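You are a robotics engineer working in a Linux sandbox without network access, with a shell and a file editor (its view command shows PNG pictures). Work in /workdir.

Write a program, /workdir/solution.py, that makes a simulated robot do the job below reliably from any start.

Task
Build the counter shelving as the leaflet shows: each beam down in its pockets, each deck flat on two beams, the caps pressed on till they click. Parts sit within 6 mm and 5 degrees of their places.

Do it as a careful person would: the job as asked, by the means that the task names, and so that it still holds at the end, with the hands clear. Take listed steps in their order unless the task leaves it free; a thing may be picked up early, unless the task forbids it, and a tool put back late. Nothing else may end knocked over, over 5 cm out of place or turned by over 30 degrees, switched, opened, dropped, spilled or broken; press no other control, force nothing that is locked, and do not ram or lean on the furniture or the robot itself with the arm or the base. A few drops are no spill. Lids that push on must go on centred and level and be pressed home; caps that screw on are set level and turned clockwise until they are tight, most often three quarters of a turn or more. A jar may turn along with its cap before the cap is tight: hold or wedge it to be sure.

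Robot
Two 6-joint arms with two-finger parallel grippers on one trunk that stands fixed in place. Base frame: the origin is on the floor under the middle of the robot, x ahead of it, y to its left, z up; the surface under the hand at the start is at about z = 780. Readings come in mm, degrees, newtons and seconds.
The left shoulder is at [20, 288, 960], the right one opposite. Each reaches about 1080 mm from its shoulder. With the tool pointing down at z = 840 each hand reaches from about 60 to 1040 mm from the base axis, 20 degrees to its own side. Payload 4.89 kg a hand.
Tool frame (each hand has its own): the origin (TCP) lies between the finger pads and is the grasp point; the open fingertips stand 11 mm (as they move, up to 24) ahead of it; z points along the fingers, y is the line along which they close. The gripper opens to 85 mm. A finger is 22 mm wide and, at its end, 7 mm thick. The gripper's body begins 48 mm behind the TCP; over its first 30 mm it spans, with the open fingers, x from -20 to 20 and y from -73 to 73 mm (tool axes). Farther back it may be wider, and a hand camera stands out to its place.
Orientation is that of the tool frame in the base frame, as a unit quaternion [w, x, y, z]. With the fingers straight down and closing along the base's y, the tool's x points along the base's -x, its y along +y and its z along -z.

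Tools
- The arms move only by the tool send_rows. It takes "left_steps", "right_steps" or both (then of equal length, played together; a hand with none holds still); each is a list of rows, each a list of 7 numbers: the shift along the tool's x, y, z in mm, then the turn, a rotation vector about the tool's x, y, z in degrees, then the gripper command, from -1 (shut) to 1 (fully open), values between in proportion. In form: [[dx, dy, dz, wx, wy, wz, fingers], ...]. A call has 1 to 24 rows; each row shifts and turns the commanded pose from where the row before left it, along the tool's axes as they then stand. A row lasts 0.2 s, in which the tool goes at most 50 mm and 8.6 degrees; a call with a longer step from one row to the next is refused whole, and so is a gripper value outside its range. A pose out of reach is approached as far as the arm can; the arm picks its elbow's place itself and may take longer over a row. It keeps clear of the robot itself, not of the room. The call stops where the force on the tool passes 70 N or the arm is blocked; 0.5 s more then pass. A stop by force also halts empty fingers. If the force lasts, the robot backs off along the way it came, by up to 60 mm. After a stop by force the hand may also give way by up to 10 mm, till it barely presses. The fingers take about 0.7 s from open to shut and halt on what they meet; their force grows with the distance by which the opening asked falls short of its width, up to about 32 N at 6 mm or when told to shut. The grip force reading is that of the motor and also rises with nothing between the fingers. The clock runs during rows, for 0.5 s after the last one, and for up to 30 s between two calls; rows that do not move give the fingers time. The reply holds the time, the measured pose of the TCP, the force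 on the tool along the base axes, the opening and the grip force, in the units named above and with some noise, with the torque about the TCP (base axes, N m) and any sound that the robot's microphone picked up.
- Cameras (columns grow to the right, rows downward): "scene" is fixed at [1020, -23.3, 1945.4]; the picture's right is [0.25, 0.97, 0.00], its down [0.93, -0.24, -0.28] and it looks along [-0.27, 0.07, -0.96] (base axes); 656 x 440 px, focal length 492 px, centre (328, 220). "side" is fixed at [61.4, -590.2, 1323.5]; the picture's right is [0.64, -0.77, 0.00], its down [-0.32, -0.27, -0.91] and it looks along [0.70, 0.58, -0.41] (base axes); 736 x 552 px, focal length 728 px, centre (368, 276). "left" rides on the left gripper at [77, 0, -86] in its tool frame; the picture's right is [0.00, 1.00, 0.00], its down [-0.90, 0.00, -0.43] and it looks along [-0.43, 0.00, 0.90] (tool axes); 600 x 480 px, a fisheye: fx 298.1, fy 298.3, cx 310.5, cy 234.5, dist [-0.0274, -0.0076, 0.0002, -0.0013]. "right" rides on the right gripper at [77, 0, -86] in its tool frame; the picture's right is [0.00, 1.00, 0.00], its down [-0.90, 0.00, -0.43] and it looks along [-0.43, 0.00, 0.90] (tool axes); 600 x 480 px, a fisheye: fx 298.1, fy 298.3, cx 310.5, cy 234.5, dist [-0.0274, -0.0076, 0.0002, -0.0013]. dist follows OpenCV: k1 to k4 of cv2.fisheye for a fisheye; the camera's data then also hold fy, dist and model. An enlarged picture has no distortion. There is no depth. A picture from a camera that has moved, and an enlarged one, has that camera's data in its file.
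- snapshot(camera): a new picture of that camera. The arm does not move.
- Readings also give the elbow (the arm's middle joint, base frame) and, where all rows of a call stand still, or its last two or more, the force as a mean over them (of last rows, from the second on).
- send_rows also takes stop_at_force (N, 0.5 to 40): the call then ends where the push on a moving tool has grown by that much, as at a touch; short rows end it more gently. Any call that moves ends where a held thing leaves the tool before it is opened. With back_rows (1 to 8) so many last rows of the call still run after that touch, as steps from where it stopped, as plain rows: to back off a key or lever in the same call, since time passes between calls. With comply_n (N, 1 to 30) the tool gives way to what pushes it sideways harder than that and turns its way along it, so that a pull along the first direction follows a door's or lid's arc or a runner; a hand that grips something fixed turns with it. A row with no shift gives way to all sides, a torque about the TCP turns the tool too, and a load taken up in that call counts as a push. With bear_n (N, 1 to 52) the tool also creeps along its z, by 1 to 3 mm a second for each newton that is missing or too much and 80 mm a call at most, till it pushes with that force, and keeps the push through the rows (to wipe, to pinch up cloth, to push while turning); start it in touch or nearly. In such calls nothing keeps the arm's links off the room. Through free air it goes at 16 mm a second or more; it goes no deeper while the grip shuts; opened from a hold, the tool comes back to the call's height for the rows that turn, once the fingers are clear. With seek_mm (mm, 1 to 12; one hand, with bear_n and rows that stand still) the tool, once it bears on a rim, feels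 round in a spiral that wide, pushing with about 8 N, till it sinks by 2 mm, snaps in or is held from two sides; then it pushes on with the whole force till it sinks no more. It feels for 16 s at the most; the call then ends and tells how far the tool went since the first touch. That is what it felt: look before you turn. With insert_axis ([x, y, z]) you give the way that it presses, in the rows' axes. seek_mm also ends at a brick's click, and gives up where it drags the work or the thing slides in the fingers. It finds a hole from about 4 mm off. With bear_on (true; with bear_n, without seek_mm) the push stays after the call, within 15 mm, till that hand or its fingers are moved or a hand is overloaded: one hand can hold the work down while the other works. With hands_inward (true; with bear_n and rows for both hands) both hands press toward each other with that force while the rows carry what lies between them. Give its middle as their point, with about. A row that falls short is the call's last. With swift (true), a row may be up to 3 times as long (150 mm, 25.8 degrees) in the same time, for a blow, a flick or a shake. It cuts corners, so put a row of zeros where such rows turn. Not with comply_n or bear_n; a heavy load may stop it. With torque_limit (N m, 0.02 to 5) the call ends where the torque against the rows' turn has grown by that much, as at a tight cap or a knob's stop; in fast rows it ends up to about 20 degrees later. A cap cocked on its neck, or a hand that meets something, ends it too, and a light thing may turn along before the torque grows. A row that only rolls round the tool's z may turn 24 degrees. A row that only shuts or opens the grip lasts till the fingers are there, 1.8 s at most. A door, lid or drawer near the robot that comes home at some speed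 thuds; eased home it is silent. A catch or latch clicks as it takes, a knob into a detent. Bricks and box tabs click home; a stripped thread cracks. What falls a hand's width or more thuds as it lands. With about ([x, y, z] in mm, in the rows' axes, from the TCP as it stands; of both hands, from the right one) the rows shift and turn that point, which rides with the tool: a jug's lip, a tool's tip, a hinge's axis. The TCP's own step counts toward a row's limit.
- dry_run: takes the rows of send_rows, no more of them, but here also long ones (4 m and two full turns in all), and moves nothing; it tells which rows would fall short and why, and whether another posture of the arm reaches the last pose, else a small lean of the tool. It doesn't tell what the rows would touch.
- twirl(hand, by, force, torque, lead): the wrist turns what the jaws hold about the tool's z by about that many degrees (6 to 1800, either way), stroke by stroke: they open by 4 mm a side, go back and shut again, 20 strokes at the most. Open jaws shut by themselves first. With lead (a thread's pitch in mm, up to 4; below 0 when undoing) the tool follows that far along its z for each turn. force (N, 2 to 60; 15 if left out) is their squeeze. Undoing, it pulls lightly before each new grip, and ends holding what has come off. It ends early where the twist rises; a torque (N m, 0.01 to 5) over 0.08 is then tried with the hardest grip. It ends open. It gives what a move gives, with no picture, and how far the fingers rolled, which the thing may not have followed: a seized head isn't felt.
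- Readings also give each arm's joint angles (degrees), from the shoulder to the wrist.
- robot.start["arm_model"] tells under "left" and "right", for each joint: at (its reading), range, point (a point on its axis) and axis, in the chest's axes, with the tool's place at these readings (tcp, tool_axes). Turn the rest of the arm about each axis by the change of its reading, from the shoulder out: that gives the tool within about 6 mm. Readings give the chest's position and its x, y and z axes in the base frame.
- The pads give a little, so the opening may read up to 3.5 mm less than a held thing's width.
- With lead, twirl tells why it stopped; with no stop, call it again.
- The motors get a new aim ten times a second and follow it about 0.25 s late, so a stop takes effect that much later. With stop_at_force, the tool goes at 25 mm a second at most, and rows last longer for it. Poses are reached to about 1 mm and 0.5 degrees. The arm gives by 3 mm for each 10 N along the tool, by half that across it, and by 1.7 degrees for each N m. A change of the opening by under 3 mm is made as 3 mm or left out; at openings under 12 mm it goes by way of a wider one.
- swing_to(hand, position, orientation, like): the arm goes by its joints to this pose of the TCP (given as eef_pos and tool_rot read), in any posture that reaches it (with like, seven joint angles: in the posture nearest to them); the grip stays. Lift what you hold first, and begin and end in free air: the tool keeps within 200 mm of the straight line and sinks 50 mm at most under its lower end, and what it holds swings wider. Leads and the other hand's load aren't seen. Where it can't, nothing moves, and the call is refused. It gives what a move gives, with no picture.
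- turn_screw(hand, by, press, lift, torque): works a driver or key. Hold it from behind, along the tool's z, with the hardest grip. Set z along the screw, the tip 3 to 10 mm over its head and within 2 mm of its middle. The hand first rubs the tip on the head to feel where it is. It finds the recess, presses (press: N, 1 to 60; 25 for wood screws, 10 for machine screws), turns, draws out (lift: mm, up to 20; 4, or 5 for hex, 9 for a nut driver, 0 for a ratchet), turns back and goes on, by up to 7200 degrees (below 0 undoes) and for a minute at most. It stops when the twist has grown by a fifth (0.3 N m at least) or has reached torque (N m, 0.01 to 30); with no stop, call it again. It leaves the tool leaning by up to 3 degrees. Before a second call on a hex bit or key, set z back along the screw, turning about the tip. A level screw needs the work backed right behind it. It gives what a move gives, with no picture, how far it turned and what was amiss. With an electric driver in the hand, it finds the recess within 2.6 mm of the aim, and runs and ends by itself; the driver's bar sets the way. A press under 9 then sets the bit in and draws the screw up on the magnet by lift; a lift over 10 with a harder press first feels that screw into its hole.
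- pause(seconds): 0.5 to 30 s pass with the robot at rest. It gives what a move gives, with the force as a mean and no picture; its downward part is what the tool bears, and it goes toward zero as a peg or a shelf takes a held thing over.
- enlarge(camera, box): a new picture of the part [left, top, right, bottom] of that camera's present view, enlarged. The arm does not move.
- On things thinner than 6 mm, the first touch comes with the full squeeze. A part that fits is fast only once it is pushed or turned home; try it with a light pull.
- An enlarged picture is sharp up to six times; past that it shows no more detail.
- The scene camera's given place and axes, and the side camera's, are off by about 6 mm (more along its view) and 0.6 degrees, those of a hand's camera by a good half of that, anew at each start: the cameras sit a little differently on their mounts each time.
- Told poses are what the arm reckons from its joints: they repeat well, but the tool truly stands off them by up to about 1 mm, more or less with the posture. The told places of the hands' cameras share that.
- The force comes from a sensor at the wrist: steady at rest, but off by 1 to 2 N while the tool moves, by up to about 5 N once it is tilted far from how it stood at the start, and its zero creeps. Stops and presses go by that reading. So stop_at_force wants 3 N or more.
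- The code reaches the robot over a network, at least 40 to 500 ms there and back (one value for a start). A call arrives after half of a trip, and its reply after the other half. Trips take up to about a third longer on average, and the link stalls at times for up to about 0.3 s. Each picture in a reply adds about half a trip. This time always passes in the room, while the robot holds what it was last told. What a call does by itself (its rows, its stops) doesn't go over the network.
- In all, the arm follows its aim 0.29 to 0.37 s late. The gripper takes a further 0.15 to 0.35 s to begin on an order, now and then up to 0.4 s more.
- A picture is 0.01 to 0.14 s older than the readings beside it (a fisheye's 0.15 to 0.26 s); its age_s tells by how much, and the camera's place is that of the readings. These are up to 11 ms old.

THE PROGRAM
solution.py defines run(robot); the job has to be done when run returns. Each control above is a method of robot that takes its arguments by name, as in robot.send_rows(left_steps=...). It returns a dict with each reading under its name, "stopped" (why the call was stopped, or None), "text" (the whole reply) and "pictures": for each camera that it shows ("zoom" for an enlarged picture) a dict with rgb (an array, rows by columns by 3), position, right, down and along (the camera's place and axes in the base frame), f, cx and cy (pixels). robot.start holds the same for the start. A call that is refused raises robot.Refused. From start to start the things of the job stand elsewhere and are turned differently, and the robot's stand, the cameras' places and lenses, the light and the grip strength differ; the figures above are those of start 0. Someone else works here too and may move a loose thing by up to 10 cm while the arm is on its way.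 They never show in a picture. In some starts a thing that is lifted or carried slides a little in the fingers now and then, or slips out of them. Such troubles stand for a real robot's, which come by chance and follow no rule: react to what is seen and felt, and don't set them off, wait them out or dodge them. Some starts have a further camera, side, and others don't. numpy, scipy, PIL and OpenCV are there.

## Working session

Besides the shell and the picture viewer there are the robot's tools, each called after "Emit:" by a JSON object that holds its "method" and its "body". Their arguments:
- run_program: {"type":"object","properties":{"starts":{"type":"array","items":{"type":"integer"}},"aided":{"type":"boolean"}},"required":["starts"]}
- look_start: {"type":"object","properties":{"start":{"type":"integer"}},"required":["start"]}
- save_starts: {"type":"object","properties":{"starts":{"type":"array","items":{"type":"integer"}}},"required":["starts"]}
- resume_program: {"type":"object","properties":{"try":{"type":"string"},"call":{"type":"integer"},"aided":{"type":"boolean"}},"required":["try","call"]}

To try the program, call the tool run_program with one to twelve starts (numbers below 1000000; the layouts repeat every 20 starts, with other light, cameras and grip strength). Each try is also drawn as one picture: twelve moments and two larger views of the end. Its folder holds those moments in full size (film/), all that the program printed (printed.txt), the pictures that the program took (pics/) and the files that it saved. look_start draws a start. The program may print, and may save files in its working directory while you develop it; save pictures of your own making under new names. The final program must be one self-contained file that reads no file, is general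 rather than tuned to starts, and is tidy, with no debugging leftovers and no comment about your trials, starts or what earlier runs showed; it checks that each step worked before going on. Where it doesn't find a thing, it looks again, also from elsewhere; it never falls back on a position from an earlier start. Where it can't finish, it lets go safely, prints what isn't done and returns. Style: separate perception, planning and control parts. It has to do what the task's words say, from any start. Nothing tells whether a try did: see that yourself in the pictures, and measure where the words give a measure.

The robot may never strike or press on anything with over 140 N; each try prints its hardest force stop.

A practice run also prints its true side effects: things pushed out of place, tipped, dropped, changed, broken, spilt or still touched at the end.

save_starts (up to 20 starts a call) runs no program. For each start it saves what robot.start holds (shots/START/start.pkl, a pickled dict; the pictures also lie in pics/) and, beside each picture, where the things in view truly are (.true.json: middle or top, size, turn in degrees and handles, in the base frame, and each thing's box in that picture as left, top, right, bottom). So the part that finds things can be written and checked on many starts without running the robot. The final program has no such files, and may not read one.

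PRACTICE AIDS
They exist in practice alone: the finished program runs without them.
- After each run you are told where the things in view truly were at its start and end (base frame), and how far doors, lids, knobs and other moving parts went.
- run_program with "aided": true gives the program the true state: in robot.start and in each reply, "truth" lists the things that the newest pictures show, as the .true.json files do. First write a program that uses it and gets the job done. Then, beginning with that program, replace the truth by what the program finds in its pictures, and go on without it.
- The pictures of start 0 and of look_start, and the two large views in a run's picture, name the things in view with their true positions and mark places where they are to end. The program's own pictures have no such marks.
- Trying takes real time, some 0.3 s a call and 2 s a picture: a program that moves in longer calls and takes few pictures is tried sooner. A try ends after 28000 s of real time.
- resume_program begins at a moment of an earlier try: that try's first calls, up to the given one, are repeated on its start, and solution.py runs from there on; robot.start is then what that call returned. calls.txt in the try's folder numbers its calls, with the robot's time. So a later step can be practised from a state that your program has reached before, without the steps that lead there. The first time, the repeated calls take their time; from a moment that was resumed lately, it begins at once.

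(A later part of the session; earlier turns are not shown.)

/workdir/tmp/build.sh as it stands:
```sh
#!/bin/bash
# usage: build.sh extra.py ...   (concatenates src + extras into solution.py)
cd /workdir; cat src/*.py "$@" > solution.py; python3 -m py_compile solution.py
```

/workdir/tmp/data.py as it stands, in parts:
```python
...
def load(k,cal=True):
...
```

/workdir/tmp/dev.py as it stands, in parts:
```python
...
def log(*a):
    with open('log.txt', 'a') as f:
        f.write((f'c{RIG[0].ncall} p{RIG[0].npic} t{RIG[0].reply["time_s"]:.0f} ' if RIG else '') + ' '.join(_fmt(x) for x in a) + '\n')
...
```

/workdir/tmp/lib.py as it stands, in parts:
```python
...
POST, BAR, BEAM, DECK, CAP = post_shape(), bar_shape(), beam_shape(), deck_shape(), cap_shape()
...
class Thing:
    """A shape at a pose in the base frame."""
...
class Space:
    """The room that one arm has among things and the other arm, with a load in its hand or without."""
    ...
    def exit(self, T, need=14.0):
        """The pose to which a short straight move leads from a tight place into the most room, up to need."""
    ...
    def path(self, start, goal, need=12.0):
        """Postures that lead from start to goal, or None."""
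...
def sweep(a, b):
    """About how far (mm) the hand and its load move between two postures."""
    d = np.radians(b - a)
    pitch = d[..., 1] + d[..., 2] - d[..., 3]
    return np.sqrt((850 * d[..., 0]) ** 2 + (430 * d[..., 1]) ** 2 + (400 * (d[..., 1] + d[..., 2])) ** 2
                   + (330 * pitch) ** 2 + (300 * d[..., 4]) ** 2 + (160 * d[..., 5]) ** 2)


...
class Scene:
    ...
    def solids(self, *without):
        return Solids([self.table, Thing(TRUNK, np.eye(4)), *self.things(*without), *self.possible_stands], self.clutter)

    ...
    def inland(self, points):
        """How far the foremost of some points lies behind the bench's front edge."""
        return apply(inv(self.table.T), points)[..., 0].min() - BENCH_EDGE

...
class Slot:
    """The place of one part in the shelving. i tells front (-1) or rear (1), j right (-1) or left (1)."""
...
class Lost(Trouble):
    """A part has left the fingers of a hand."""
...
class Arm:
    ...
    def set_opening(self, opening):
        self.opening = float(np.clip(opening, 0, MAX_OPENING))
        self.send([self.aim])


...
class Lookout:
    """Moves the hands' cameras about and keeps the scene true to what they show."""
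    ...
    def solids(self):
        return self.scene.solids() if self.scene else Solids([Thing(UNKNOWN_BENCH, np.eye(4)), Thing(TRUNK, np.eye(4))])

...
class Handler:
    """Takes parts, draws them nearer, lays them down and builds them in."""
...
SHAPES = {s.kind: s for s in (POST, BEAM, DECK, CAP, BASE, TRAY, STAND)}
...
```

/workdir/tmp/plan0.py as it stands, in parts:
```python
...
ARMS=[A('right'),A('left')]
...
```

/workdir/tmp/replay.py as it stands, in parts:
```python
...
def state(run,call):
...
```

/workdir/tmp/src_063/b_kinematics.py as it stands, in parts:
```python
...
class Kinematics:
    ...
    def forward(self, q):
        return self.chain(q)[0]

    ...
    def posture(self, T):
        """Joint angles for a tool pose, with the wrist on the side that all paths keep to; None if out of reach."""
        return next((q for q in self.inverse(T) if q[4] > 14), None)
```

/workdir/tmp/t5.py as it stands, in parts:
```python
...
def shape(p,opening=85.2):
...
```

```bash
cd /workdir/tmp; export OMP_NUM_THREADS=1; cat > u33.py <<'EOF'
from replay import *
import sys
def along(kin,pts,held):
    return np.array([(kin.forward(a+(b-a)*t)@held)[:3,3] for a,b in zip(pts,pts[1:]) for t in np.linspace(0,1,2+int(sweep(a,b)/10))])
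tot={}
for run,call,slot,kind,at,k,w,held,T,lifts,B in pickle.load(open(sys.argv[1],'rb')):
    sc,_=state(run,call); sc.loose=[p for p in sc.loose if math.dist(p.at,at)>1]; arm=ARMS[k]; kin=arm.kinematics
    sp=Space(kin,sc.solids(),arm.parked_other,w,Thing(SHAPES[kind],held))
    A=sp.exit(lifts[-1]); D=sp.exit(B)
    pts=sp.path(kin.posture(A),kin.posture(D))
    if not pts: print('no path',run,slot); continue
    P=along(kin,pts,held); d=np.r_[0,np.linalg.norm(np.diff(P,axis=0),axis=1)]; inl=np.array([sc.inland(p) for p in P])
    t=tot.setdefault(kind,np.zeros(4)); t+=[1,d.sum(),d[inl<45].sum(),d[inl<5].sum()]
    if inl.min()<45: print(run,slot,at.round(),arm.side,'n',len(pts),f'len {d.sum():.0f} inland pick {sc.inland(at):.0f} start {inl[0]:.0f} end {inl[-1]:.0f} min {inl.min():.0f} at z {P[inl.argmin(),2]:.0f} len<45 {d[inl<45].sum():.0f}',[(L-T)[:3,3].round().tolist() for L in lifts],'tilt',round(math.degrees(math.acos(-T[2,2]))),round(math.degrees(math.acos(-B[2,2]))),flush=True)
print({k:v.round().tolist() for k,v in tot.items()})
EOF
(python3 u33.py cal/carry0.pkl > o0.txt 2>&1 &) ; time python3 u33.py cal/carry1.pkl; sleep 5; cat o0.txt; cat ../src/b_kinematics.py
```

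```text
060_start276 front beam of level 1 [ 731. -278.  799.] right n 3 len 655 inland pick 115 start 115 end 88 min 7 at z 1210 len<45 130 [[0.0, 0.0, 60.0]] tilt 12 12
060_start276 front beam of level 2 [ 797. -279.  800.] right n 4 len 721 inland pick 181 start 181 end -17 min -20 at z 1081 len<45 213 [[0.0, 0.0, 60.0]] tilt 12 12
060_start276 front beam of level 3 [ 665. -279.  799.] right n 3 len 789 inland pick 49 start 119 end 90 min 8 at z 1301 len<45 144 [[0.0, 0.0, 12.0], [70.0, 0.0, 60.0]] tilt 24 24
060_start276 front right cap [ 631. -230.  789.] left n 2 len 313 inland pick 15 start 15 end 51 min 15 at z 849 len<45 124 [[0.0, 0.0, 60.0]] tilt 28 30
060_start277 front left post [ 741. -324.  787.] right n 4 len 907 inland pick 174 start 174 end 54 min -56 at z 827 len<45 608 [[0.0, 0.0, 60.0]] tilt 29 60
060_start277 front beam of level 1 [ 572. -140.  791.] right n 3 len 610 inland pick 5 start 75 end 89 min 16 at z 1211 len<45 113 [[0.0, 0.0, 12.0], [70.0, 0.0, 60.0]] tilt 8 0
060_start279 rear beam of level 1 [ 681. -278.  800.] right n 3 len 648 inland pick 116 start 116 end 96 min 17 at z 1211 len<45 97 [[0.0, 0.0, 60.0]] tilt 13 12
060_start279 front beam of level 1 [ 648. -279.  799.] right n 3 len 646 inland pick 83 start 83 end 88 min 9 at z 1210 len<45 121 [[0.0, 0.0, 60.0]] tilt 12 12
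060_start279 front right cap [577. 234. 791.] right n 3 len 522 inland pick 12 start 12 end 51 min 12 at z 851 len<45 330 [[0.0, 0.0, 60.0]] tilt 46 45
059_start233 rear beam of level 3 [ 731. -281.  800.] right n 3 len 789 inland pick 115 start 115 end 97 min 15 at z 1301 len<45 124 [[0.0, 0.0, 60.0]] tilt 24 24
059_start233 front left cap [ 646. -133.  796.] right n 3 len 529 inland pick 30 start 30 end 54 min 30 at z 856 len<45 253 [[0.0, 0.0, 60.0]] tilt 15 15
{'post': [16.0, 11421.0, 608.0, 471.0], 'beam': [24.0, 13425.0, 943.0, 154.0], 'deck': [11.0, 5965.0, 0.0, 0.0], 'cap': [16.0, 6393.0, 707.0, 0.0]}
060_start264 rear beam of level 1 [ 681. -281.  801.] right n 3 len 645 inland pick 114 start 114 end 95 min 16 at z 1212 len<45 97 [[0.0, 0.0, 60.0]] tilt 14 12
060_start264 front beam of level 1 [ 649. -281.  799.] right n 3 len 646 inland pick 82 start 82 end 88 min 9 at z 1211 len<45 121 [[0.0, 0.0, 60.0]] tilt 12 12
060_start267 rear beam of level 1 [ 575. -192.  794.] right n 3 len 609 inland pick 10 start 80 end 96 min 20 at z 1210 len<45 92 [[0.0, 0.0, 12.0], [70.0, 0.0, 60.0]] tilt 5 0
060_start267 front beam of level 3 [ 742. -230.  800.] right n 4 len 1146 inland pick 177 start 177 end -17 min -17 at z 1045 len<45 294 [[0.0, 0.0, 60.0]] tilt 32 90
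060_start267 front right cap [574. 275. 790.] right n 3 len 515 inland pick 9 start 9 end 54 min 9 at z 850 len<45 353 [[0.0, 0.0, 60.0]] tilt 46 45
060_start270 front beam of level 3 [ 736. -427.  797.] right n 4 len 699 inland pick 170 start 170 end -17 min -17 at z 1045 len<45 156 [[0.0, 0.0, 60.0]] tilt 42 90
060_start270 front right cap [574. 141. 790.] left n 3 len 531 inland pick 8 start 8 end 54 min 8 at z 850 len<45 342 [[0.0, 0.0, 60.0]] tilt 49 45
056_start231 front left post [ 925. -378.  796.] right n 4 len 1415 inland pick 359 start 359 end 52 min -11 at z 1136 len<45 205 [[0.0, 0.0, 60.0]] tilt 15 75
{'post': [13.0, 8854.0, 205.0, 52.0], 'beam': [24.0, 13853.0, 760.0, 365.0], 'deck': [12.0, 6701.0, 0.0, 0.0], 'cap': [16.0, 6427.0, 695.0, 0.0]}


# ---------------------------------------------------------------- arm kinematics

class Kinematics:
    """Closed-form model of one arm. The left arm is the right one's mirror image."""

    UPPER, FORE, OFFSET, WRIST, HAND = 425.0, 392.0, 134.0, 100.0, 242.0
    LOW = np.array([-168.0, -93.0, 6.0, -63.0, -167.0, -172.0])
    HIGH = np.array([168.0, 110.0, 161.0, 270.0, 167.0, 172.0])

    def __init__(self, side, start):
        self.flip = np.array([1.0, 1.0 if side == "right" else -1.0, 1.0])
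        self.base = (np.array(start["arm_model"][side]["point"][0]) + start["chest position"]) * self.flip

    def chain(self, q):
        """Tool pose, and the joint points with the directions n (pitch axes) and k (wrist link)."""
        a, b, c, d, e, f = np.radians(q)
        u, n = np.array([math.cos(a), math.sin(a), 0.0]), np.array([-math.sin(a), math.cos(a), 0.0])
        t = b + c - d + math.pi / 2
        elbow = self.base + self.UPPER * (math.sin(b) * u + math.cos(b) * Z)
        wrist = elbow + self.FORE * (math.sin(b + c) * u + math.cos(b + c) * Z)
        k = math.sin(t) * u + math.cos(t) * Z
        across = math.cos(t) * u - math.sin(t) * Z
        flange = wrist + self.OFFSET * n + self.WRIST * k
        z = math.cos(e) * n + math.sin(e) * across
        side = math.cos(e) * across - math.sin(e) * n
        x, y = -math.cos(f) * k - math.sin(f) * side, math.sin(f) * k - math.cos(f) * side
        m = self.flip
        T = pose((flange + self.HAND * z) * m, np.column_stack([x * m, y * m * m[1], z * m]))
        return T, [v * m for v in (self.base, elbow, wrist, flange, n, k)]

    def forward(self, q):
        return self.chain(q)[0]

    def inverse(self, T):
        """The joint angles (up to two wrist postures) that reach a tool pose."""
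        m = self.flip
        p, x, z = T[:3, 3] * m, T[:3, 0] * m, T[:3, 2] * m
        dx, dy, dz = p - self.HAND * z - self.base
        if dx * dx + dy * dy < (self.OFFSET + 20) ** 2:
            return []
        r = math.sqrt(dx * dx + dy * dy - self.OFFSET ** 2)
        a = math.atan2(dy, dx) - math.atan2(self.OFFSET, r)
        u, n = np.array([math.cos(a), math.sin(a), 0.0]), np.array([-math.sin(a), math.cos(a), 0.0])
        found = []
        for sign in (1.0, -1.0):
            e = sign * math.acos(np.clip(z @ n, -1, 1))
            t = math.atan2(-z[2] * sign, (z @ u) * sign)
            ru, rz = r - self.WRIST * math.sin(t), dz - self.WRIST * math.cos(t)
            cosine = (ru * ru + rz * rz - self.UPPER ** 2 - self.FORE ** 2) / (2 * self.UPPER * self.FORE)
            if abs(cosine) > 1:
                continue
            c = math.acos(cosine)
            b = math.atan2(ru, rz) - math.atan2(self.FORE * math.sin(c), self.UPPER + self.FORE * cosine)
            k = math.sin(t) * u + math.cos(t) * Z
            side = math.cos(e) * (math.cos(t) * u - math.sin(t) * Z) - math.sin(e) * n
            q = np.degrees([a, b, c, b + c + math.pi / 2 - t, e, math.atan2(-x @ side, -x @ k)])
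            q[3] = (q[3] + 76.5) % 360 - 76.5
            if np.all(q >= self.LOW) and np.all(q <= self.HIGH):
                found.append(q)
        return found

    def posture(self, T):
        """Joint angles for a tool pose, with the wrist on the side that all paths keep to; None if out of reach."""
        return next((q for q in self.inverse(T) if q[4] > 14), None)
real	0m16.918s
user	0m16.167s
sys	0m0.535s
```

```bash
cd /workdir; cat > tmp/e50.py <<'EOF'


# experiment: two posts, two caps; the first cap is let go before the press, the second is let go and forgotten
def leaflet():
    return [[Slot(POST, 1, 1), Slot(POST, -1, 1)], [Slot(CAP, 1, 1), Slot(CAP, -1, 1)]]
FAULTS = ["forget", "lost"]
_press, _seated = Handler.press, Lookout.seated
FORGET = []
def press(self, arm, most):
    if FAULTS and arm.load:
        fault = FAULTS.pop(); log("FAULT", fault)
        arm.load = None; arm.set_opening(arm.width + 14)
        FORGET[:] = [1] * (fault == "forget")
        raise Lost(arm)
    return _press(self, arm, most)
def seated(self, slot, T, views):
    if FORGET:
        FORGET.pop(); return False
    return _seated(self, slot, T, views)
Handler.press, Lookout.seated = press, seated
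EOF
tmp/build.sh tmp/dev.py tmp/e50.py
```

```text
(no output)
```

Emit:
{"method": "run_program", "body": {"starts": [291,294]}}

```text
start 291: the program ran to its end; ended at 419 s after 213 calls; force stops 0; side effects: none; picture: runs/064_start291/film.png
truly, at the start (base frame, mm): shelving post middle [735.0, -232.0, 821.0], turned 93.0 degrees; shelving post middle [998.0, -196.0, 787.0], turned 19.0 degrees; shelving post middle [951.0, -247.0, 905.0], turned 103.0 degrees; shelving post middle [925.0, -377.0, 795.0], turned -96.0 degrees; shelving beam middle [768.0, -277.0, 798.0], turned -90.0 degrees; shelving beam middle [747.0, -279.0, 799.0], turned -90.0 degrees; shelving beam middle [714.0, -279.0, 799.0], turned -90.0 degrees; shelving beam middle [681.0, -280.0, 799.0], turned -90.0 degrees; shelving beam middle [648.0, -280.0, 799.0], turned -90.0 degrees; shelving beam middle [571.0, -273.0, 786.0], turned -81.0 degrees; shelving deck middle [649.0, 375.0, 806.0], turned -90.0 degrees; shelving deck middle [759.0, 376.0, 806.0], turned -89.0 degrees; shelving deck middle [947.0, 408.0, 803.0], turned -151.0 degrees; post cap middle [621.0, 249.0, 797.0], turned -87.0 degrees; post cap middle [685.0, 249.0, 797.0], turned 15.0 degrees; post cap middle [636.0, -132.0, 797.0], turned -90.0 degrees
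truly, at the end (base frame, mm): shelving post middle [617.0, 160.0, 921.0], turned -91.0 degrees; shelving post middle [998.0, -196.0, 787.0], turned 19.0 degrees; shelving post middle [697.0, 159.0, 921.0], turned 89.0 degrees; shelving post middle [925.0, -377.0, 795.0], turned -96.0 degrees; shelving beam middle [768.0, -277.0, 798.0], turned -90.0 degrees; shelving beam middle [747.0, -279.0, 799.0], turned -90.0 degrees; shelving beam middle [714.0, -279.0, 799.0], turned -90.0 degrees; shelving beam middle [681.0, -280.0, 799.0], turned -90.0 degrees; shelving beam middle [648.0, -280.0, 799.0], turned -90.0 degrees; shelving beam middle [571.0, -273.0, 786.0], turned -81.0 degrees; shelving deck middle [649.0, 375.0, 806.0], turned -90.0 degrees; shelving deck middle [759.0, 376.0, 806.0], turned -89.0 degrees; shelving deck middle [947.0, 408.0, 803.0], turned -151.0 degrees; post cap middle [621.0, 249.0, 797.0], turned -87.0 degrees; post cap middle [697.0, 159.0, 1043.0], turned 89.0 degrees; post cap middle [617.0, 160.0, 1043.0], turned -90.0 degrees
The shelving is built.

start 294: the program ran to its end; ended at 555 s after 229 calls; force stops 0; side effects: none; picture: runs/064_start294/film.png
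truly, at the start (base frame, mm): shelving post middle [972.0, -374.0, 791.0], turned 16.0 degrees; shelving post middle [766.0, -185.0, 819.0], turned -1.0 degrees; shelving post middle [992.0, -86.0, 789.0], turned -152.0 degrees; shelving post middle [964.0, -220.0, 793.0], turned 34.0 degrees; shelving beam middle [780.0, -280.0, 799.0], turned -90.0 degrees; shelving beam middle [747.0, -280.0, 799.0], turned -90.0 degrees; shelving beam middle [714.0, -280.0, 799.0], turned -90.0 degrees; shelving beam middle [681.0, -280.0, 799.0], turned -90.0 degrees; shelving beam middle [648.0, -280.0, 799.0], turned -90.0 degrees; shelving beam middle [615.0, -280.0, 799.0], turned -90.0 degrees; shelving deck middle [649.0, 375.0, 806.0], turned -90.0 degrees; shelving deck middle [765.0, 375.0, 806.0], turned -90.0 degrees; shelving deck middle [961.0, 411.0, 803.0], turned 24.0 degrees; post cap middle [622.0, 235.0, 797.0], turned 30.0 degrees; post cap middle [681.0, 253.0, 797.0], turned 155.0 degrees; post cap middle [635.0, -132.0, 797.0], turned -90.0 degrees
truly, at the end (base frame, mm): shelving post middle [619.0, 160.0, 921.0], turned 90.0 degrees; shelving post middle [699.0, 159.0, 921.0], turned 90.0 degrees; shelving post middle [992.0, -86.0, 789.0], turned -152.0 degrees; shelving post middle [964.0, -220.0, 793.0], turned 34.0 degrees; shelving beam middle [780.0, -280.0, 799.0], turned -90.0 degrees; shelving beam middle [747.0, -280.0, 799.0], turned -90.0 degrees; shelving beam middle [714.0, -280.0, 799.0], turned -90.0 degrees; shelving beam middle [681.0, -280.0, 799.0], turned -90.0 degrees; shelving beam middle [648.0, -280.0, 799.0], turned -90.0 degrees; shelving beam middle [615.0, -280.0, 799.0], turned -90.0 degrees; shelving deck middle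 [649.0, 375.0, 806.0], turned -90.0 degrees; shelving deck middle [765.0, 375.0, 806.0], turned -90.0 degrees; shelving deck middle [961.0, 411.0, 803.0], turned 24.0 degrees; post cap middle [622.0, 235.0, 797.0], turned 30.0 degrees; post cap middle [619.0, 160.0, 1043.0], turned 90.0 degrees; post cap middle [699.0, 159.0, 1043.0], turned -90.0 degrees
The shelving is built.
```

```bash
cd /workdir; python3 tmp/final.py; for r in 291 294; do echo == $r; sed -n '/INSERT .* cap/,$p' runs/064_start$r/log.txt | grep -v "  post\|shelving\|load \|align" | cut -c1-150; done
```

```text
unused arg along_level target
unused arg attitudes way
unused arg hand opening
unused arg attitudes fine
3336 lines; longest 158
== 291
c132 p50 t278 INSERT rear left cap 0.00
c135 p50 t291 watched True [-252.2 -0.31 187.0]
c147 p57 t302 descend 6 True [-0.13 0.11 1.31] [-0.20 -0.20 2.60] [0.06 0.03 0.01]
c147 p57 t302 FAULT lost
c153 p59 t309 SEATED rear left cap 0.80 52.3 [-0.00 0.03 0.95 -0.01 -0.05 -0.19]
c153 p59 t309 CHECKPOINT built 3 real 343 cpu 50 MB 652
c158 p61 t322 inspect cap [635.6 -132.5 797.9] [0.74 0.70 0.69] [[1.77 1.76] [1.77 1.37] [2.00 0.83]]
c158 p61 t322 MOVE Pick cap [635.8 -132.0 796.2 -0.46 1.12 90.0] right 5.08 [0.00 0.00 19.1 127.3 127.3 0.00]
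c161 p62 t328 glance 0.83 29.2 [0.12 -0.17 0.07] 0.30
c163 p62 t332 approach None [-0.24 -0.24 -0.11 -0.04 -0.30 -0.09] [-0.50 -0.40 0.60]
c164 p62 t334 shut 25.6 26 [-0.30 -0.40 1.10] 37.3
c165 p62 t337 lifted 25.6 [-0.10 0.10 0.10]
c166 p63 t337 INSERT front left cap 0.00
c169 p63 t348 watched True [0.58 283.0 128.4]
c178 p68 t358 descend 6 True [0.12 0.28 1.93] [-0.10 -0.10 1.60] [0.01 0.00 0.01]
c178 p68 t358 FAULT forget
c183 p70 t363 LOST [617.5 159.8 1063.0]
c192 p73 t387 SEATED front left cap 0.71 27.9 [-0.61 0.26 1.64 -0.04 -0.04 -0.02]
c192 p73 t387 TROUBLE a part has slipped out of the right hand
c192 p73 t387 CHECKPOINT built 4 real 424 cpu 55 MB 652
c198 p74 t397   press 2.50 -0.20 [0.00 -0.10 6.30] []
c199 p74 t398   press 5.00 -0.30 [-0.50 0.10 9.30] []
c200 p74 t399   press 7.50 -0.40 [-0.10 0.60 13.8] []
c201 p74 t400    reply [heard: snap] [heard]
c201 p74 t400   press 10.0 -1.50 [-0.90 0.80 17.8] [snap]
c202 p74 t402 CHECKPOINT built 4 real 445 cpu 55 MB 652
c208 p75 t410   press 2.50 -0.20 [-0.40 0.10 6.60] []
c209 p75 t412   press 5.00 -0.30 [-0.10 0.30 11.0] []
c210 p75 t413   press 7.50 -0.40 [0.00 -0.10 14.9] []
c211 p75 t414    reply [heard: snap] [heard]
c211 p75 t414   press 10.0 -1.60 [-0.20 0.50 19.2] [snap]
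c212 p75 t416 CHECKPOINT built 4 real 465 cpu 56 MB 652
== 294
c153 p57 t403 INSERT rear left cap 0.00
c156 p57 t414 watched True [-281.8 0.81 128.2]
c165 p62 t426 descend 6 True [0.38 -0.30 1.10] [-0.40 -0.50 1.20] [0.08 -0.02 0.01]
c165 p62 t426 FAULT lost
c170 p64 t432 SEATED rear left cap 0.79 53.7 [-0.17 -0.11 1.40 -0.06 0.01 -0.05]
c170 p64 t432 CHECKPOINT built 3 real 447 cpu 74 MB 663
c175 p66 t449 inspect cap [680.4 252.4 797.8] [0.80 0.78 0.77] [[0.53 3.28] [0.52 3.34] [0.52 3.31]]
c175 p66 t449 MOVE Pick cap [680.3 252.7 797.4 -1.75 1.02 154.6] left 2.40 [0.00 0.00 19.4 0.00 180.0 0.00]
c178 p67 t456 glance 0.81 31.8 [-0.37 0.16 -0.31] 0.33
c180 p67 t462 approach None [-0.28 0.17 0.33 0.03 -0.17 -0.15] [-0.60 -0.20 0.10]
c181 p67 t463 shut 19.7 20 [-0.20 0.10 0.20] 36.2
c182 p67 t467 lifted 19.7 [-0.30 -0.20 -0.40]
c183 p68 t467 INSERT front left cap 0.00
c186 p68 t479 watched True [-281.5 -0.68 128.6]
c195 p73 t491 descend 6 True [-0.03 -0.12 0.85] [-0.30 -0.10 1.30] [0.01 -0.01 0.01]
c195 p73 t491 FAULT forget
c200 p75 t497 LOST [619.3 160.1 1063.8]
c207 p78 t516 SEATED front left cap 0.83 37.2 [-0.02 0.30 0.12 0.08 0.02 0.06]
c207 p78 t516 TROUBLE a part has slipped out of the left hand
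c207 p78 t516 CHECKPOINT built 4 real 530 cpu 80 MB 663
c213 p79 t527   press 2.50 -0.20 [0.10 -0.30 6.30] []
c214 p79 t529   press 5.00 -0.30 [-0.20 -0.20 9.90] []
c215 p79 t530   press 7.50 -0.40 [-0.20 -0.40 13.5] []
c216 p79 t532    reply [heard: snap] [heard]
c216 p79 t532   press 10.0 -1.50 [-0.10 -0.40 17.9] [snap]
c217 p79 t534 CHECKPOINT built 4 real 551 cpu 81 MB 663
c223 p80 t543   press 2.50 -0.20 [-0.50 -0.30 6.20] []
c224 p80 t545   press 5.00 -0.40 [-0.40 -0.30 10.4] []
c225 p80 t546   press 7.50 -0.50 [-0.30 -0.40 14.4] []
c226 p80 t548   press 10.0 -0.80 [-0.80 -0.50 20.3] []
c227 p80 t550    reply [heard: snap] [heard]
c227 p80 t550   press 12.5 -1.50 [-0.70 0.10 22.7] [snap]
c228 p80 t552 CHECKPOINT built 4 real 575 cpu 81 MB 663
```

```bash
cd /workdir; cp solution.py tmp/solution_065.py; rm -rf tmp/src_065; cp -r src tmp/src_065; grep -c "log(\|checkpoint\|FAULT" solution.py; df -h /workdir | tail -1
```

```text
4
/dev/vda        252G   13G   69G  16% /
```

Emit:
{"method": "run_program", "body": {"starts": [316,317,318,319,320,321]}}

```text
start 316: the program ran to its end; ended at 1927 s after 874 calls; force stops 0; side effects: none; picture: runs/065_start316/film.png
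truly, at the start (base frame, mm): shelving post middle [792.0, -171.0, 807.0], turned 95.0 degrees; shelving post middle [755.0, -410.0, 802.0], turned -179.0 degrees; shelving post middle [1047.0, -171.0, 789.0], turned -126.0 degrees; shelving post middle [866.0, -590.0, 796.0], turned 44.0 degrees; shelving beam middle [830.0, -280.0, 799.0], turned -90.0 degrees; shelving beam middle [797.0, -280.0, 799.0], turned -90.0 degrees; shelving beam middle [764.0, -280.0, 799.0], turned -90.0 degrees; shelving beam middle [731.0, -280.0, 799.0], turned -90.0 degrees; shelving beam middle [698.0, -280.0, 799.0], turned -90.0 degrees; shelving beam middle [664.0, -280.0, 799.0], turned -90.0 degrees; shelving deck middle [688.0, 394.0, 806.0], turned 77.0 degrees; shelving deck middle [815.0, 375.0, 806.0], turned -90.0 degrees; shelving deck middle [994.0, 441.0, 803.0], turned -147.0 degrees; post cap middle [685.0, 232.0, 797.0], turned -90.0 degrees; post cap middle [729.0, 223.0, 797.0], turned -39.0 degrees; post cap middle [685.0, -132.0, 797.0], turned -90.0 degrees
truly, at the end (base frame, mm): shelving post middle [669.0, 160.0, 921.0], turned -90.0 degrees; shelving post middle [749.0, 159.0, 921.0], turned -90.0 degrees; shelving post middle [667.0, -60.0, 921.0], turned 89.0 degrees; shelving post middle [748.0, -60.0, 921.0], turned 90.0 degrees; shelving beam middle [668.0, 51.0, 944.0], turned -90.0 degrees; shelving beam middle [748.0, 50.0, 944.0], turned -90.0 degrees; shelving beam middle [668.0, 50.0, 869.0], turned 90.0 degrees; shelving beam middle [748.0, 50.0, 1019.0], turned 90.0 degrees; shelving beam middle [748.0, 50.0, 869.0], turned -90.0 degrees; shelving beam middle [668.0, 50.0, 1019.0], turned 90.0 degrees; shelving deck middle [709.0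, 49.0, 892.0], turned 90.0 degrees; shelving deck middle [709.0, 49.0, 967.0], turned -90.0 degrees; shelving deck middle [709.0, 49.0, 1042.0], turned -90.0 degrees; post cap middle [748.0, -60.0, 1043.0], turned -91.0 degrees; post cap middle [669.0, 160.0, 1043.0], turned -91.0 degrees; post cap middle [749.0, 159.0, 1043.0], turned -91.0 degrees
The shelving is built.

start 317: the program ran to its end; ended at 2848 s after 1278 calls; force stops 0; side effects: none; picture: runs/065_start317/film.png
truly, at the start (base frame, mm): shelving post middle [1001.0, 70.0, 789.0], turned -127.0 degrees; shelving post middle [1032.0, -134.0, 804.0], turned 160.0 degrees; shelving post middle [978.0, -21.0, 789.0], turned 80.0 degrees; shelving post middle [950.0, -175.0, 794.0], turned -89.0 degrees; shelving beam middle [780.0, -180.0, 799.0], turned -90.0 degrees; shelving beam middle [747.0, -180.0, 799.0], turned -90.0 degrees; shelving beam middle [714.0, -180.0, 799.0], turned -90.0 degrees; shelving beam middle [681.0, -180.0, 799.0], turned -90.0 degrees; shelving beam middle [573.0, -142.0, 791.0], turned -92.0 degrees; shelving beam middle [615.0, -180.0, 799.0], turned -90.0 degrees; shelving deck middle [649.0, 475.0, 806.0], turned -90.0 degrees; shelving deck middle [765.0, 475.0, 806.0], turned -90.0 degrees; shelving deck middle [922.0, 491.0, 806.0], turned 53.0 degrees; post cap middle [635.0, 332.0, 797.0], turned -90.0 degrees; post cap middle [696.0, 350.0, 797.0], turned 25.0 degrees; post cap middle [635.0, -32.0, 797.0], turned -90.0 degrees
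truly, at the end (base frame, mm): shelving post middle [619.0, 40.0, 921.0], turned 90.0 degrees; shelving post middle [698.0, 40.0, 921.0], turned 90.0 degrees; shelving post middle [619.0, 259.0, 921.0], turned 90.0 degrees; shelving post middle [699.0, 259.0, 921.0], turned 90.0 degrees; shelving beam middle [699.0, 149.0, 869.0], turned -90.0 degrees; shelving beam middle [619.0, 149.0, 944.0], turned -90.0 degrees; shelving beam middle [699.0, 149.0, 944.0], turned 90.0 degrees; shelving beam middle [619.0, 150.0, 869.0], turned 90.0 degrees; shelving beam middle [619.0, 151.0, 1019.0], turned -90.0 degrees; shelving beam middle [699.0, 149.0, 1019.0], turned -90.0 degrees; shelving deck middle [659.0, 150.0, 1042.0], turned -90.0 degrees; shelving deck middle [659.0, 150.0, 967.0], turned -90.0 degrees; shelving deck middle [659.0, 150.0, 892.0], turned 90.0 degrees; post cap middle [699.0, 259.0, 1043.0], turned -91.0 degrees; post cap middle [619.0, 40.0, 1043.0], turned 89.0 degrees; post cap middle [698.0, 40.0, 1043.0], turned -90.0 degrees
The shelving is built.

start 318: the program ran to its end; ended at 1629 s after 732 calls; force stops 0; side effects: none; picture: runs/065_start318/film.png
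truly, at the start (base frame, mm): shelving post middle [938.0, -149.0, 795.0], turned 109.0 degrees; shelving post middle [730.0, -277.0, 812.0], turned -148.0 degrees; shelving post middle [874.0, -137.0, 825.0], turned -149.0 degrees; shelving post middle [982.0, -289.0, 905.0], turned 144.0 degrees; shelving beam middle [779.0, -180.0, 799.0], turned -90.0 degrees; shelving beam middle [748.0, -180.0, 800.0], turned -90.0 degrees; shelving beam middle [713.0, -180.0, 799.0], turned -90.0 degrees; shelving beam middle [680.0, -180.0, 799.0], turned -90.0 degrees; shelving beam middle [647.0, -180.0, 799.0], turned -90.0 degrees; shelving beam middle [614.0, -180.0, 799.0], turned -90.0 degrees; shelving deck middle [646.0, 475.0, 806.0], turned -90.0 degrees; shelving deck middle [760.0, 476.0, 806.0], turned -90.0 degrees; shelving deck middle [948.0, 428.0, 803.0], turned -5.0 degrees; post cap middle [633.0, 332.0, 797.0], turned -90.0 degrees; post cap middle [577.0, 337.0, 793.0], turned -12.0 degrees; post cap middle [634.0, -32.0, 797.0], turned -90.0 degrees
truly, at the end (base frame, mm): shelving post middle [618.0, 40.0, 921.0], turned 90.0 degrees; shelving post middle [698.0, 260.0, 921.0], turned 90.0 degrees; shelving post middle [699.0, 40.0, 921.0], turned 90.0 degrees; shelving post middle [618.0, 259.0, 921.0], turned -90.0 degrees; shelving beam middle [699.0, 151.0, 869.0], turned -90.0 degrees; shelving beam middle [699.0, 149.0, 1019.0], turned -90.0 degrees; shelving beam middle [618.0, 150.0, 869.0], turned 90.0 degrees; shelving beam middle [699.0, 149.0, 944.0], turned -90.0 degrees; shelving beam middle [618.0, 150.0, 944.0], turned -90.0 degrees; shelving beam middle [618.0, 148.0, 1019.0], turned -90.0 degrees; shelving deck middle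 [659.0, 149.0, 1042.0], turned -90.0 degrees; shelving deck middle [659.0, 150.0, 892.0], turned -90.0 degrees; shelving deck middle [659.0, 151.0, 967.0], turned 90.0 degrees; post cap middle [699.0, 260.0, 1043.0], turned -90.0 degrees; post cap middle [619.0, 40.0, 1043.0], turned 91.0 degrees; post cap middle [699.0, 40.0, 1043.0], turned -90.0 degrees
The shelving is built.

start 319: the program ran to its end; ended at 1803 s after 858 calls; force stops 0; side effects: none; picture: runs/065_start319/film.png
truly, at the start (base frame, mm): shelving post middle [856.0, -157.0, 811.0], turned -156.0 degrees; shelving post middle [765.0, -250.0, 816.0], turned 179.0 degrees; shelving post middle [859.0, -264.0, 913.0], turned 96.0 degrees; shelving beam middle [780.0, -280.0, 799.0], turned -90.0 degrees; shelving beam middle [747.0, -280.0, 799.0], turned -90.0 degrees; shelving beam middle [715.0, -280.0, 799.0], turned -90.0 degrees; shelving beam middle [682.0, -280.0, 799.0], turned -90.0 degrees; shelving beam middle [649.0, -280.0, 799.0], turned -90.0 degrees; shelving beam middle [615.0, -280.0, 799.0], turned -90.0 degrees; shelving deck middle [657.0, 407.0, 806.0], turned 92.0 degrees; shelving deck middle [759.0, 376.0, 806.0], turned -90.0 degrees; shelving deck middle [949.0, 380.0, 805.0], turned 98.0 degrees; post cap middle [578.0, 234.0, 790.0], turned 105.0 degrees; post cap middle [697.0, 232.0, 797.0], turned -90.0 degrees; post cap middle [634.0, -132.0, 797.0], turned -90.0 degrees; post cap middle [699.0, -132.0, 797.0], turned -90.0 degrees
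truly, at the end (base frame, mm): shelving post middle [698.0, -60.0, 921.0], turned 90.0 degrees; shelving post middle [617.0, 159.0, 921.0], turned 90.0 degrees; shelving post middle [618.0, -60.0, 921.0], turned 90.0 degrees; shelving post middle [697.0, 160.0, 921.0], turned 90.0 degrees; shelving beam middle [617.0, 51.0, 1019.0], turned -90.0 degrees; shelving beam middle [697.0, 51.0, 1019.0], turned -90.0 degrees; shelving beam middle [698.0, 51.0, 944.0], turned -90.0 degrees; shelving beam middle [617.0, 50.0, 869.0], turned -90.0 degrees; shelving beam middle [697.0, 50.0, 869.0], turned 90.0 degrees; shelving beam middle [617.0, 51.0, 944.0], turned -90.0 degrees; shelving deck middle [658.0, 50.0, 967.0], turned 90.0 degrees; shelving deck middle [658.0, 49.0, 892.0], turned -90.0 degrees; shelving deck middle [659.0, 50.0, 1042.0], turned 90.0 degrees; post cap middle [618.0, -60.0, 1043.0], turned -90.0 degrees; post cap middle [697.0, 160.0, 1043.0], turned -89.0 degrees; post cap middle [617.0, 159.0, 1043.0], turned -90.0 degrees
The shelving is built.

start 320: the program ran to its end; ended at 2010 s after 876 calls; force stops 0; side effects: none; picture: runs/065_start320/film.png
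truly, at the start (base frame, mm): shelving post middle [956.0, -131.0, 794.0], turned -108.0 degrees; shelving post middle [980.0, 3.0, 789.0], turned -117.0 degrees; shelving post middle [726.0, -234.0, 821.0], turned 72.0 degrees; shelving post middle [866.0, -162.0, 825.0], turned 68.0 degrees; shelving beam middle [781.0, -230.0, 799.0], turned -90.0 degrees; shelving beam middle [747.0, -230.0, 799.0], turned -90.0 degrees; shelving beam middle [854.0, -363.0, 791.0], turned 0.0 degrees; shelving beam middle [681.0, -230.0, 799.0], turned -90.0 degrees; shelving beam middle [648.0, -230.0, 799.0], turned -90.0 degrees; shelving beam middle [615.0, -230.0, 799.0], turned -90.0 degrees; shelving deck middle [649.0, 425.0, 806.0], turned -90.0 degrees; shelving deck middle [765.0, 425.0, 806.0], turned -90.0 degrees; shelving deck middle [953.0, 409.0, 803.0], turned -142.0 degrees; post cap middle [660.0, 281.0, 797.0], turned 12.0 degrees; post cap middle [700.0, 282.0, 797.0], turned -90.0 degrees; post cap middle [635.0, -82.0, 797.0], turned -90.0 degrees
truly, at the end (base frame, mm): shelving post middle [697.0, -11.0, 921.0], turned 89.0 degrees; shelving post middle [617.0, -10.0, 921.0], turned 90.0 degrees; shelving post middle [699.0, 209.0, 921.0], turned -91.0 degrees; shelving post middle [619.0, 209.0, 921.0], turned -91.0 degrees; shelving beam middle [698.0, 98.0, 869.0], turned -90.0 degrees; shelving beam middle [698.0, 100.0, 944.0], turned -91.0 degrees; shelving beam middle [618.0, 100.0, 869.0], turned 89.0 degrees; shelving beam middle [618.0, 100.0, 944.0], turned -91.0 degrees; shelving beam middle [698.0, 100.0, 1019.0], turned -91.0 degrees; shelving beam middle [618.0, 101.0, 1019.0], turned -91.0 degrees; shelving deck middle [658.0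, 100.0, 967.0], turned -90.0 degrees; shelving deck middle [659.0, 98.0, 892.0], turned -91.0 degrees; shelving deck middle [659.0, 100.0, 1042.0], turned -91.0 degrees; post cap middle [619.0, 209.0, 1043.0], turned 89.0 degrees; post cap middle [617.0, -10.0, 1043.0], turned -91.0 degrees; post cap middle [699.0, 209.0, 1043.0], turned -90.0 degrees
The shelving is built.

start 321: the program ran to its end; ended at 1706 s after 788 calls; force stops 0; side effects: none; picture: runs/065_start321/film.png
truly, at the start (base frame, mm): shelving post middle [766.0, -180.0, 816.0], turned 43.0 degrees; shelving post middle [1010.0, -114.0, 787.0], turned -175.0 degrees; shelving post middle [964.0, -235.0, 790.0], turned 173.0 degrees; shelving post middle [856.0, -545.0, 802.0], turned 77.0 degrees; shelving beam middle [780.0, -280.0, 799.0], turned -90.0 degrees; shelving beam middle [747.0, -280.0, 799.0], turned -90.0 degrees; shelving beam middle [714.0, -280.0, 799.0], turned -90.0 degrees; shelving beam middle [681.0, -280.0, 799.0], turned -90.0 degrees; shelving beam middle [648.0, -280.0, 799.0], turned -90.0 degrees; shelving beam middle [598.0, -319.0, 799.0], turned -81.0 degrees; shelving deck middle [623.0, 366.0, 806.0], turned 88.0 degrees; shelving deck middle [761.0, 376.0, 806.0], turned -90.0 degrees; shelving deck middle [889.0, 386.0, 806.0], turned -114.0 degrees; post cap middle [583.0, 212.0, 793.0], turned 6.0 degrees; post cap middle [687.0, 253.0, 797.0], turned -152.0 degrees; post cap middle [634.0, -132.0, 797.0], turned -90.0 degrees
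truly, at the end (base frame, mm): shelving post middle [694.0, 162.0, 921.0], turned -88.0 degrees; shelving post middle [701.0, -57.0, 921.0], turned 92.0 degrees; shelving post middle [621.0, -60.0, 921.0], turned 92.0 degrees; shelving post middle [613.0, 160.0, 921.0], turned -88.0 degrees; shelving beam middle [697.0, 52.0, 1019.0], turned 92.0 degrees; shelving beam middle [697.0, 53.0, 869.0], turned 92.0 degrees; shelving beam middle [617.0, 50.0, 944.0], turned -88.0 degrees; shelving beam middle [617.0, 49.0, 869.0], turned -88.0 degrees; shelving beam middle [698.0, 53.0, 944.0], turned -88.0 degrees; shelving beam middle [617.0, 49.0, 1019.0], turned -88.0 degrees; shelving deck middle [658.0, 51.0, 1042.0], turned 92.0 degrees; shelving deck middle [658.0, 52.0, 967.0], turned -88.0 degrees; shelving deck middle [658.0, 52.0, 892.0], turned -88.0 degrees; post cap middle [621.0, -60.0, 1043.0], turned 92.0 degrees; post cap middle [694.0, 162.0, 1043.0], turned -88.0 degrees; post cap middle [700.0, -57.0, 1043.0], turned -89.0 degrees
The shelving is built.
```

```bash
cd /workdir; cat tmp/ov.py; ls runs/065_start316/film; python3 tmp/ov.py 065_start316 065_start317 065_start318 065_start319 065_start320 065_start321
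```

```text
import sys,glob,cv2,numpy as np
ims=[]
for r in sys.argv[1:]:
    fs=sorted(glob.glob(f'/workdir/runs/{r}/film/*'))
    a=cv2.imread([f for f in fs if '/00_' in f][0],0); b=cv2.imread([f for f in fs if '/11_' in f][0],0)
    im=np.dstack([b,b,a]); im=cv2.resize(im,(640,int(640*im.shape[0]/im.shape[1]))); cv2.putText(im,r,(5,15),0,0.5,(0,255,255),1); ims.append(im)
H=max(i.shape[0] for i in ims); ims=[cv2.copyMakeBorder(i,0,H-i.shape[0],0,0,0) for i in ims]
while len(ims)%3: ims.append(ims[0]*0)
cv2.imwrite('/workdir/tmp/m.png',np.vstack([np.hstack(ims[i:i+3]) for i in range(0,len(ims),3)]))
00_0s.png
01_42s.png
02_128s.png
03_186s.png
04_302s.png
05_434s.png
06_672s.png
07_928s.png
08_1145s.png
09_1347s.png
10_1662s.png
11_1927s.png
```

View /workdir/tmp/m.png

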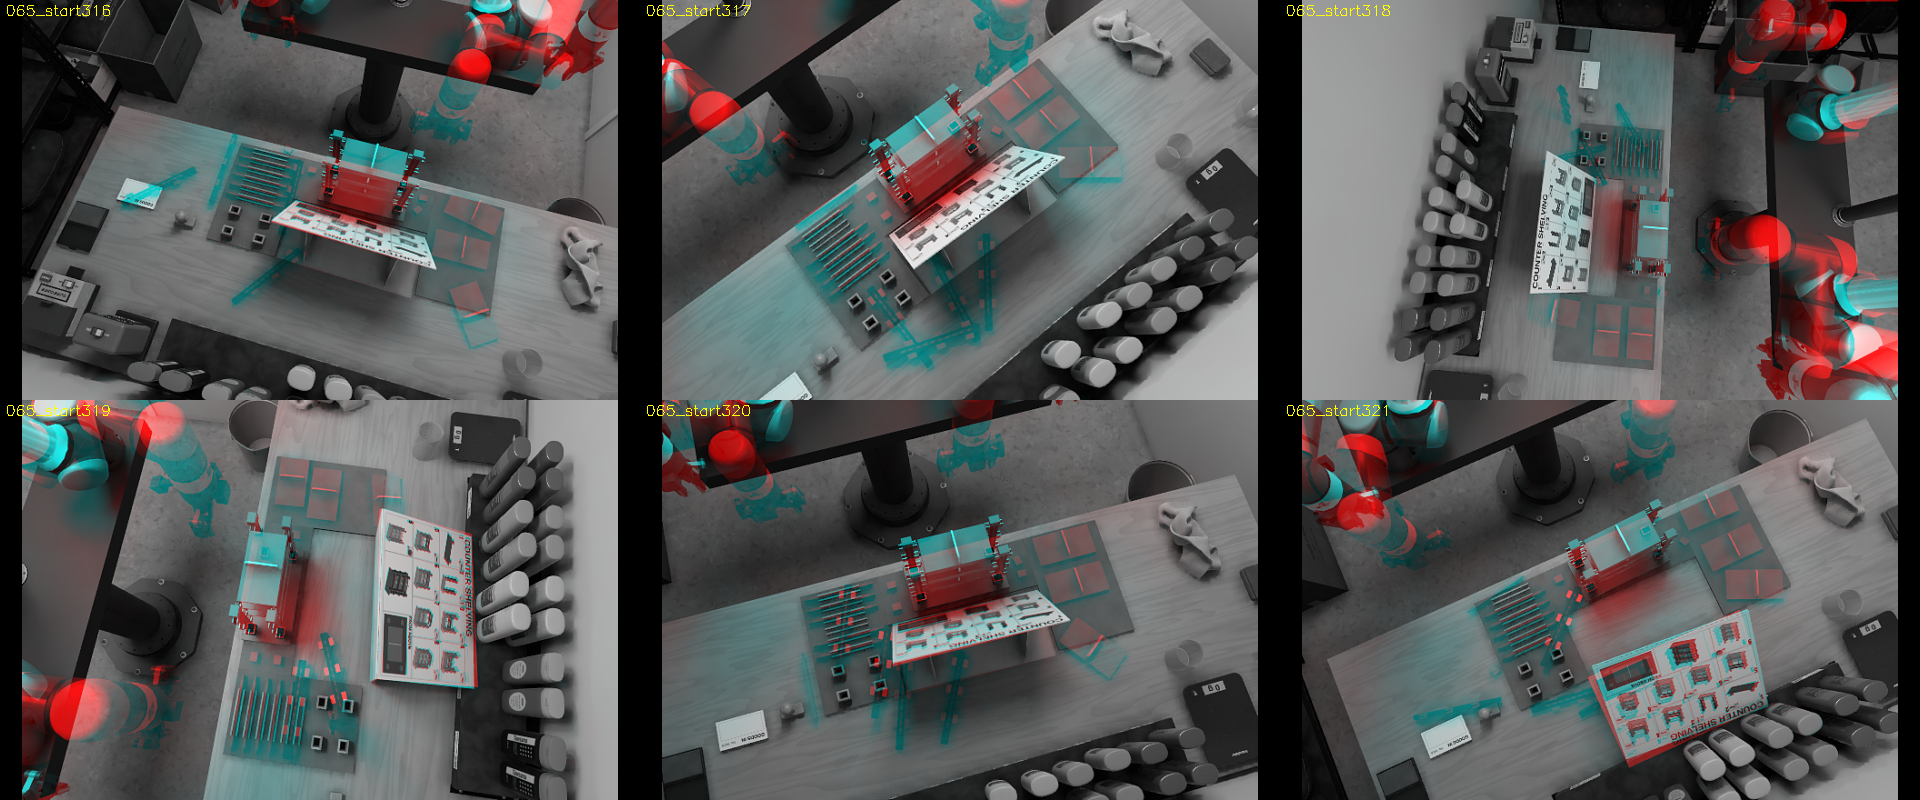

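```bash
cd /workdir; cat > tmp/ends.py <<'EOF'
import sys,glob,cv2,numpy as np
ims=[]
for r in sys.argv[1:]:
    fs=sorted(glob.glob(f'/workdir/runs/{r}/film/*'))
    a=cv2.imread([f for f in fs if '/00_' in f][0]); b=cv2.imread([f for f in fs if '/11_' in f][0])
    f=b.astype(float)+1; red=(np.log(f[...,2]/f[...,1])>0.35)&(np.log(f[...,2]/f[...,0])>0.7)&(f[...,2]>90)&(np.abs(a.astype(int)-b).sum(2)>60)
    ys,xs=np.nonzero(red); cx,cy=(int(np.median(xs)),int(np.median(ys))) if len(xs) else (b.shape[1]//2,b.shape[0]//2)
    p=cv2.copyMakeBorder(b,120,120,120,120,0)[cy:cy+240,cx:cx+240]; p=cv2.resize(p,(480,480),interpolation=cv2.INTER_CUBIC); cv2.putText(p,r,(5,15),0,0.5,(0,255,255),1); ims.append(p)
while len(ims)%3: ims.append(ims[0]*0)
cv2.imwrite('/workdir/tmp/m.png',np.vstack([np.hstack(ims[i:i+3]) for i in range(0,len(ims),3)]))
EOF
python3 tmp/ends.py 065_start316 065_start317 065_start318 065_start319 065_start320 065_start321; cmp solution.py tmp/solution_065.py && echo same
```

```text
same
```

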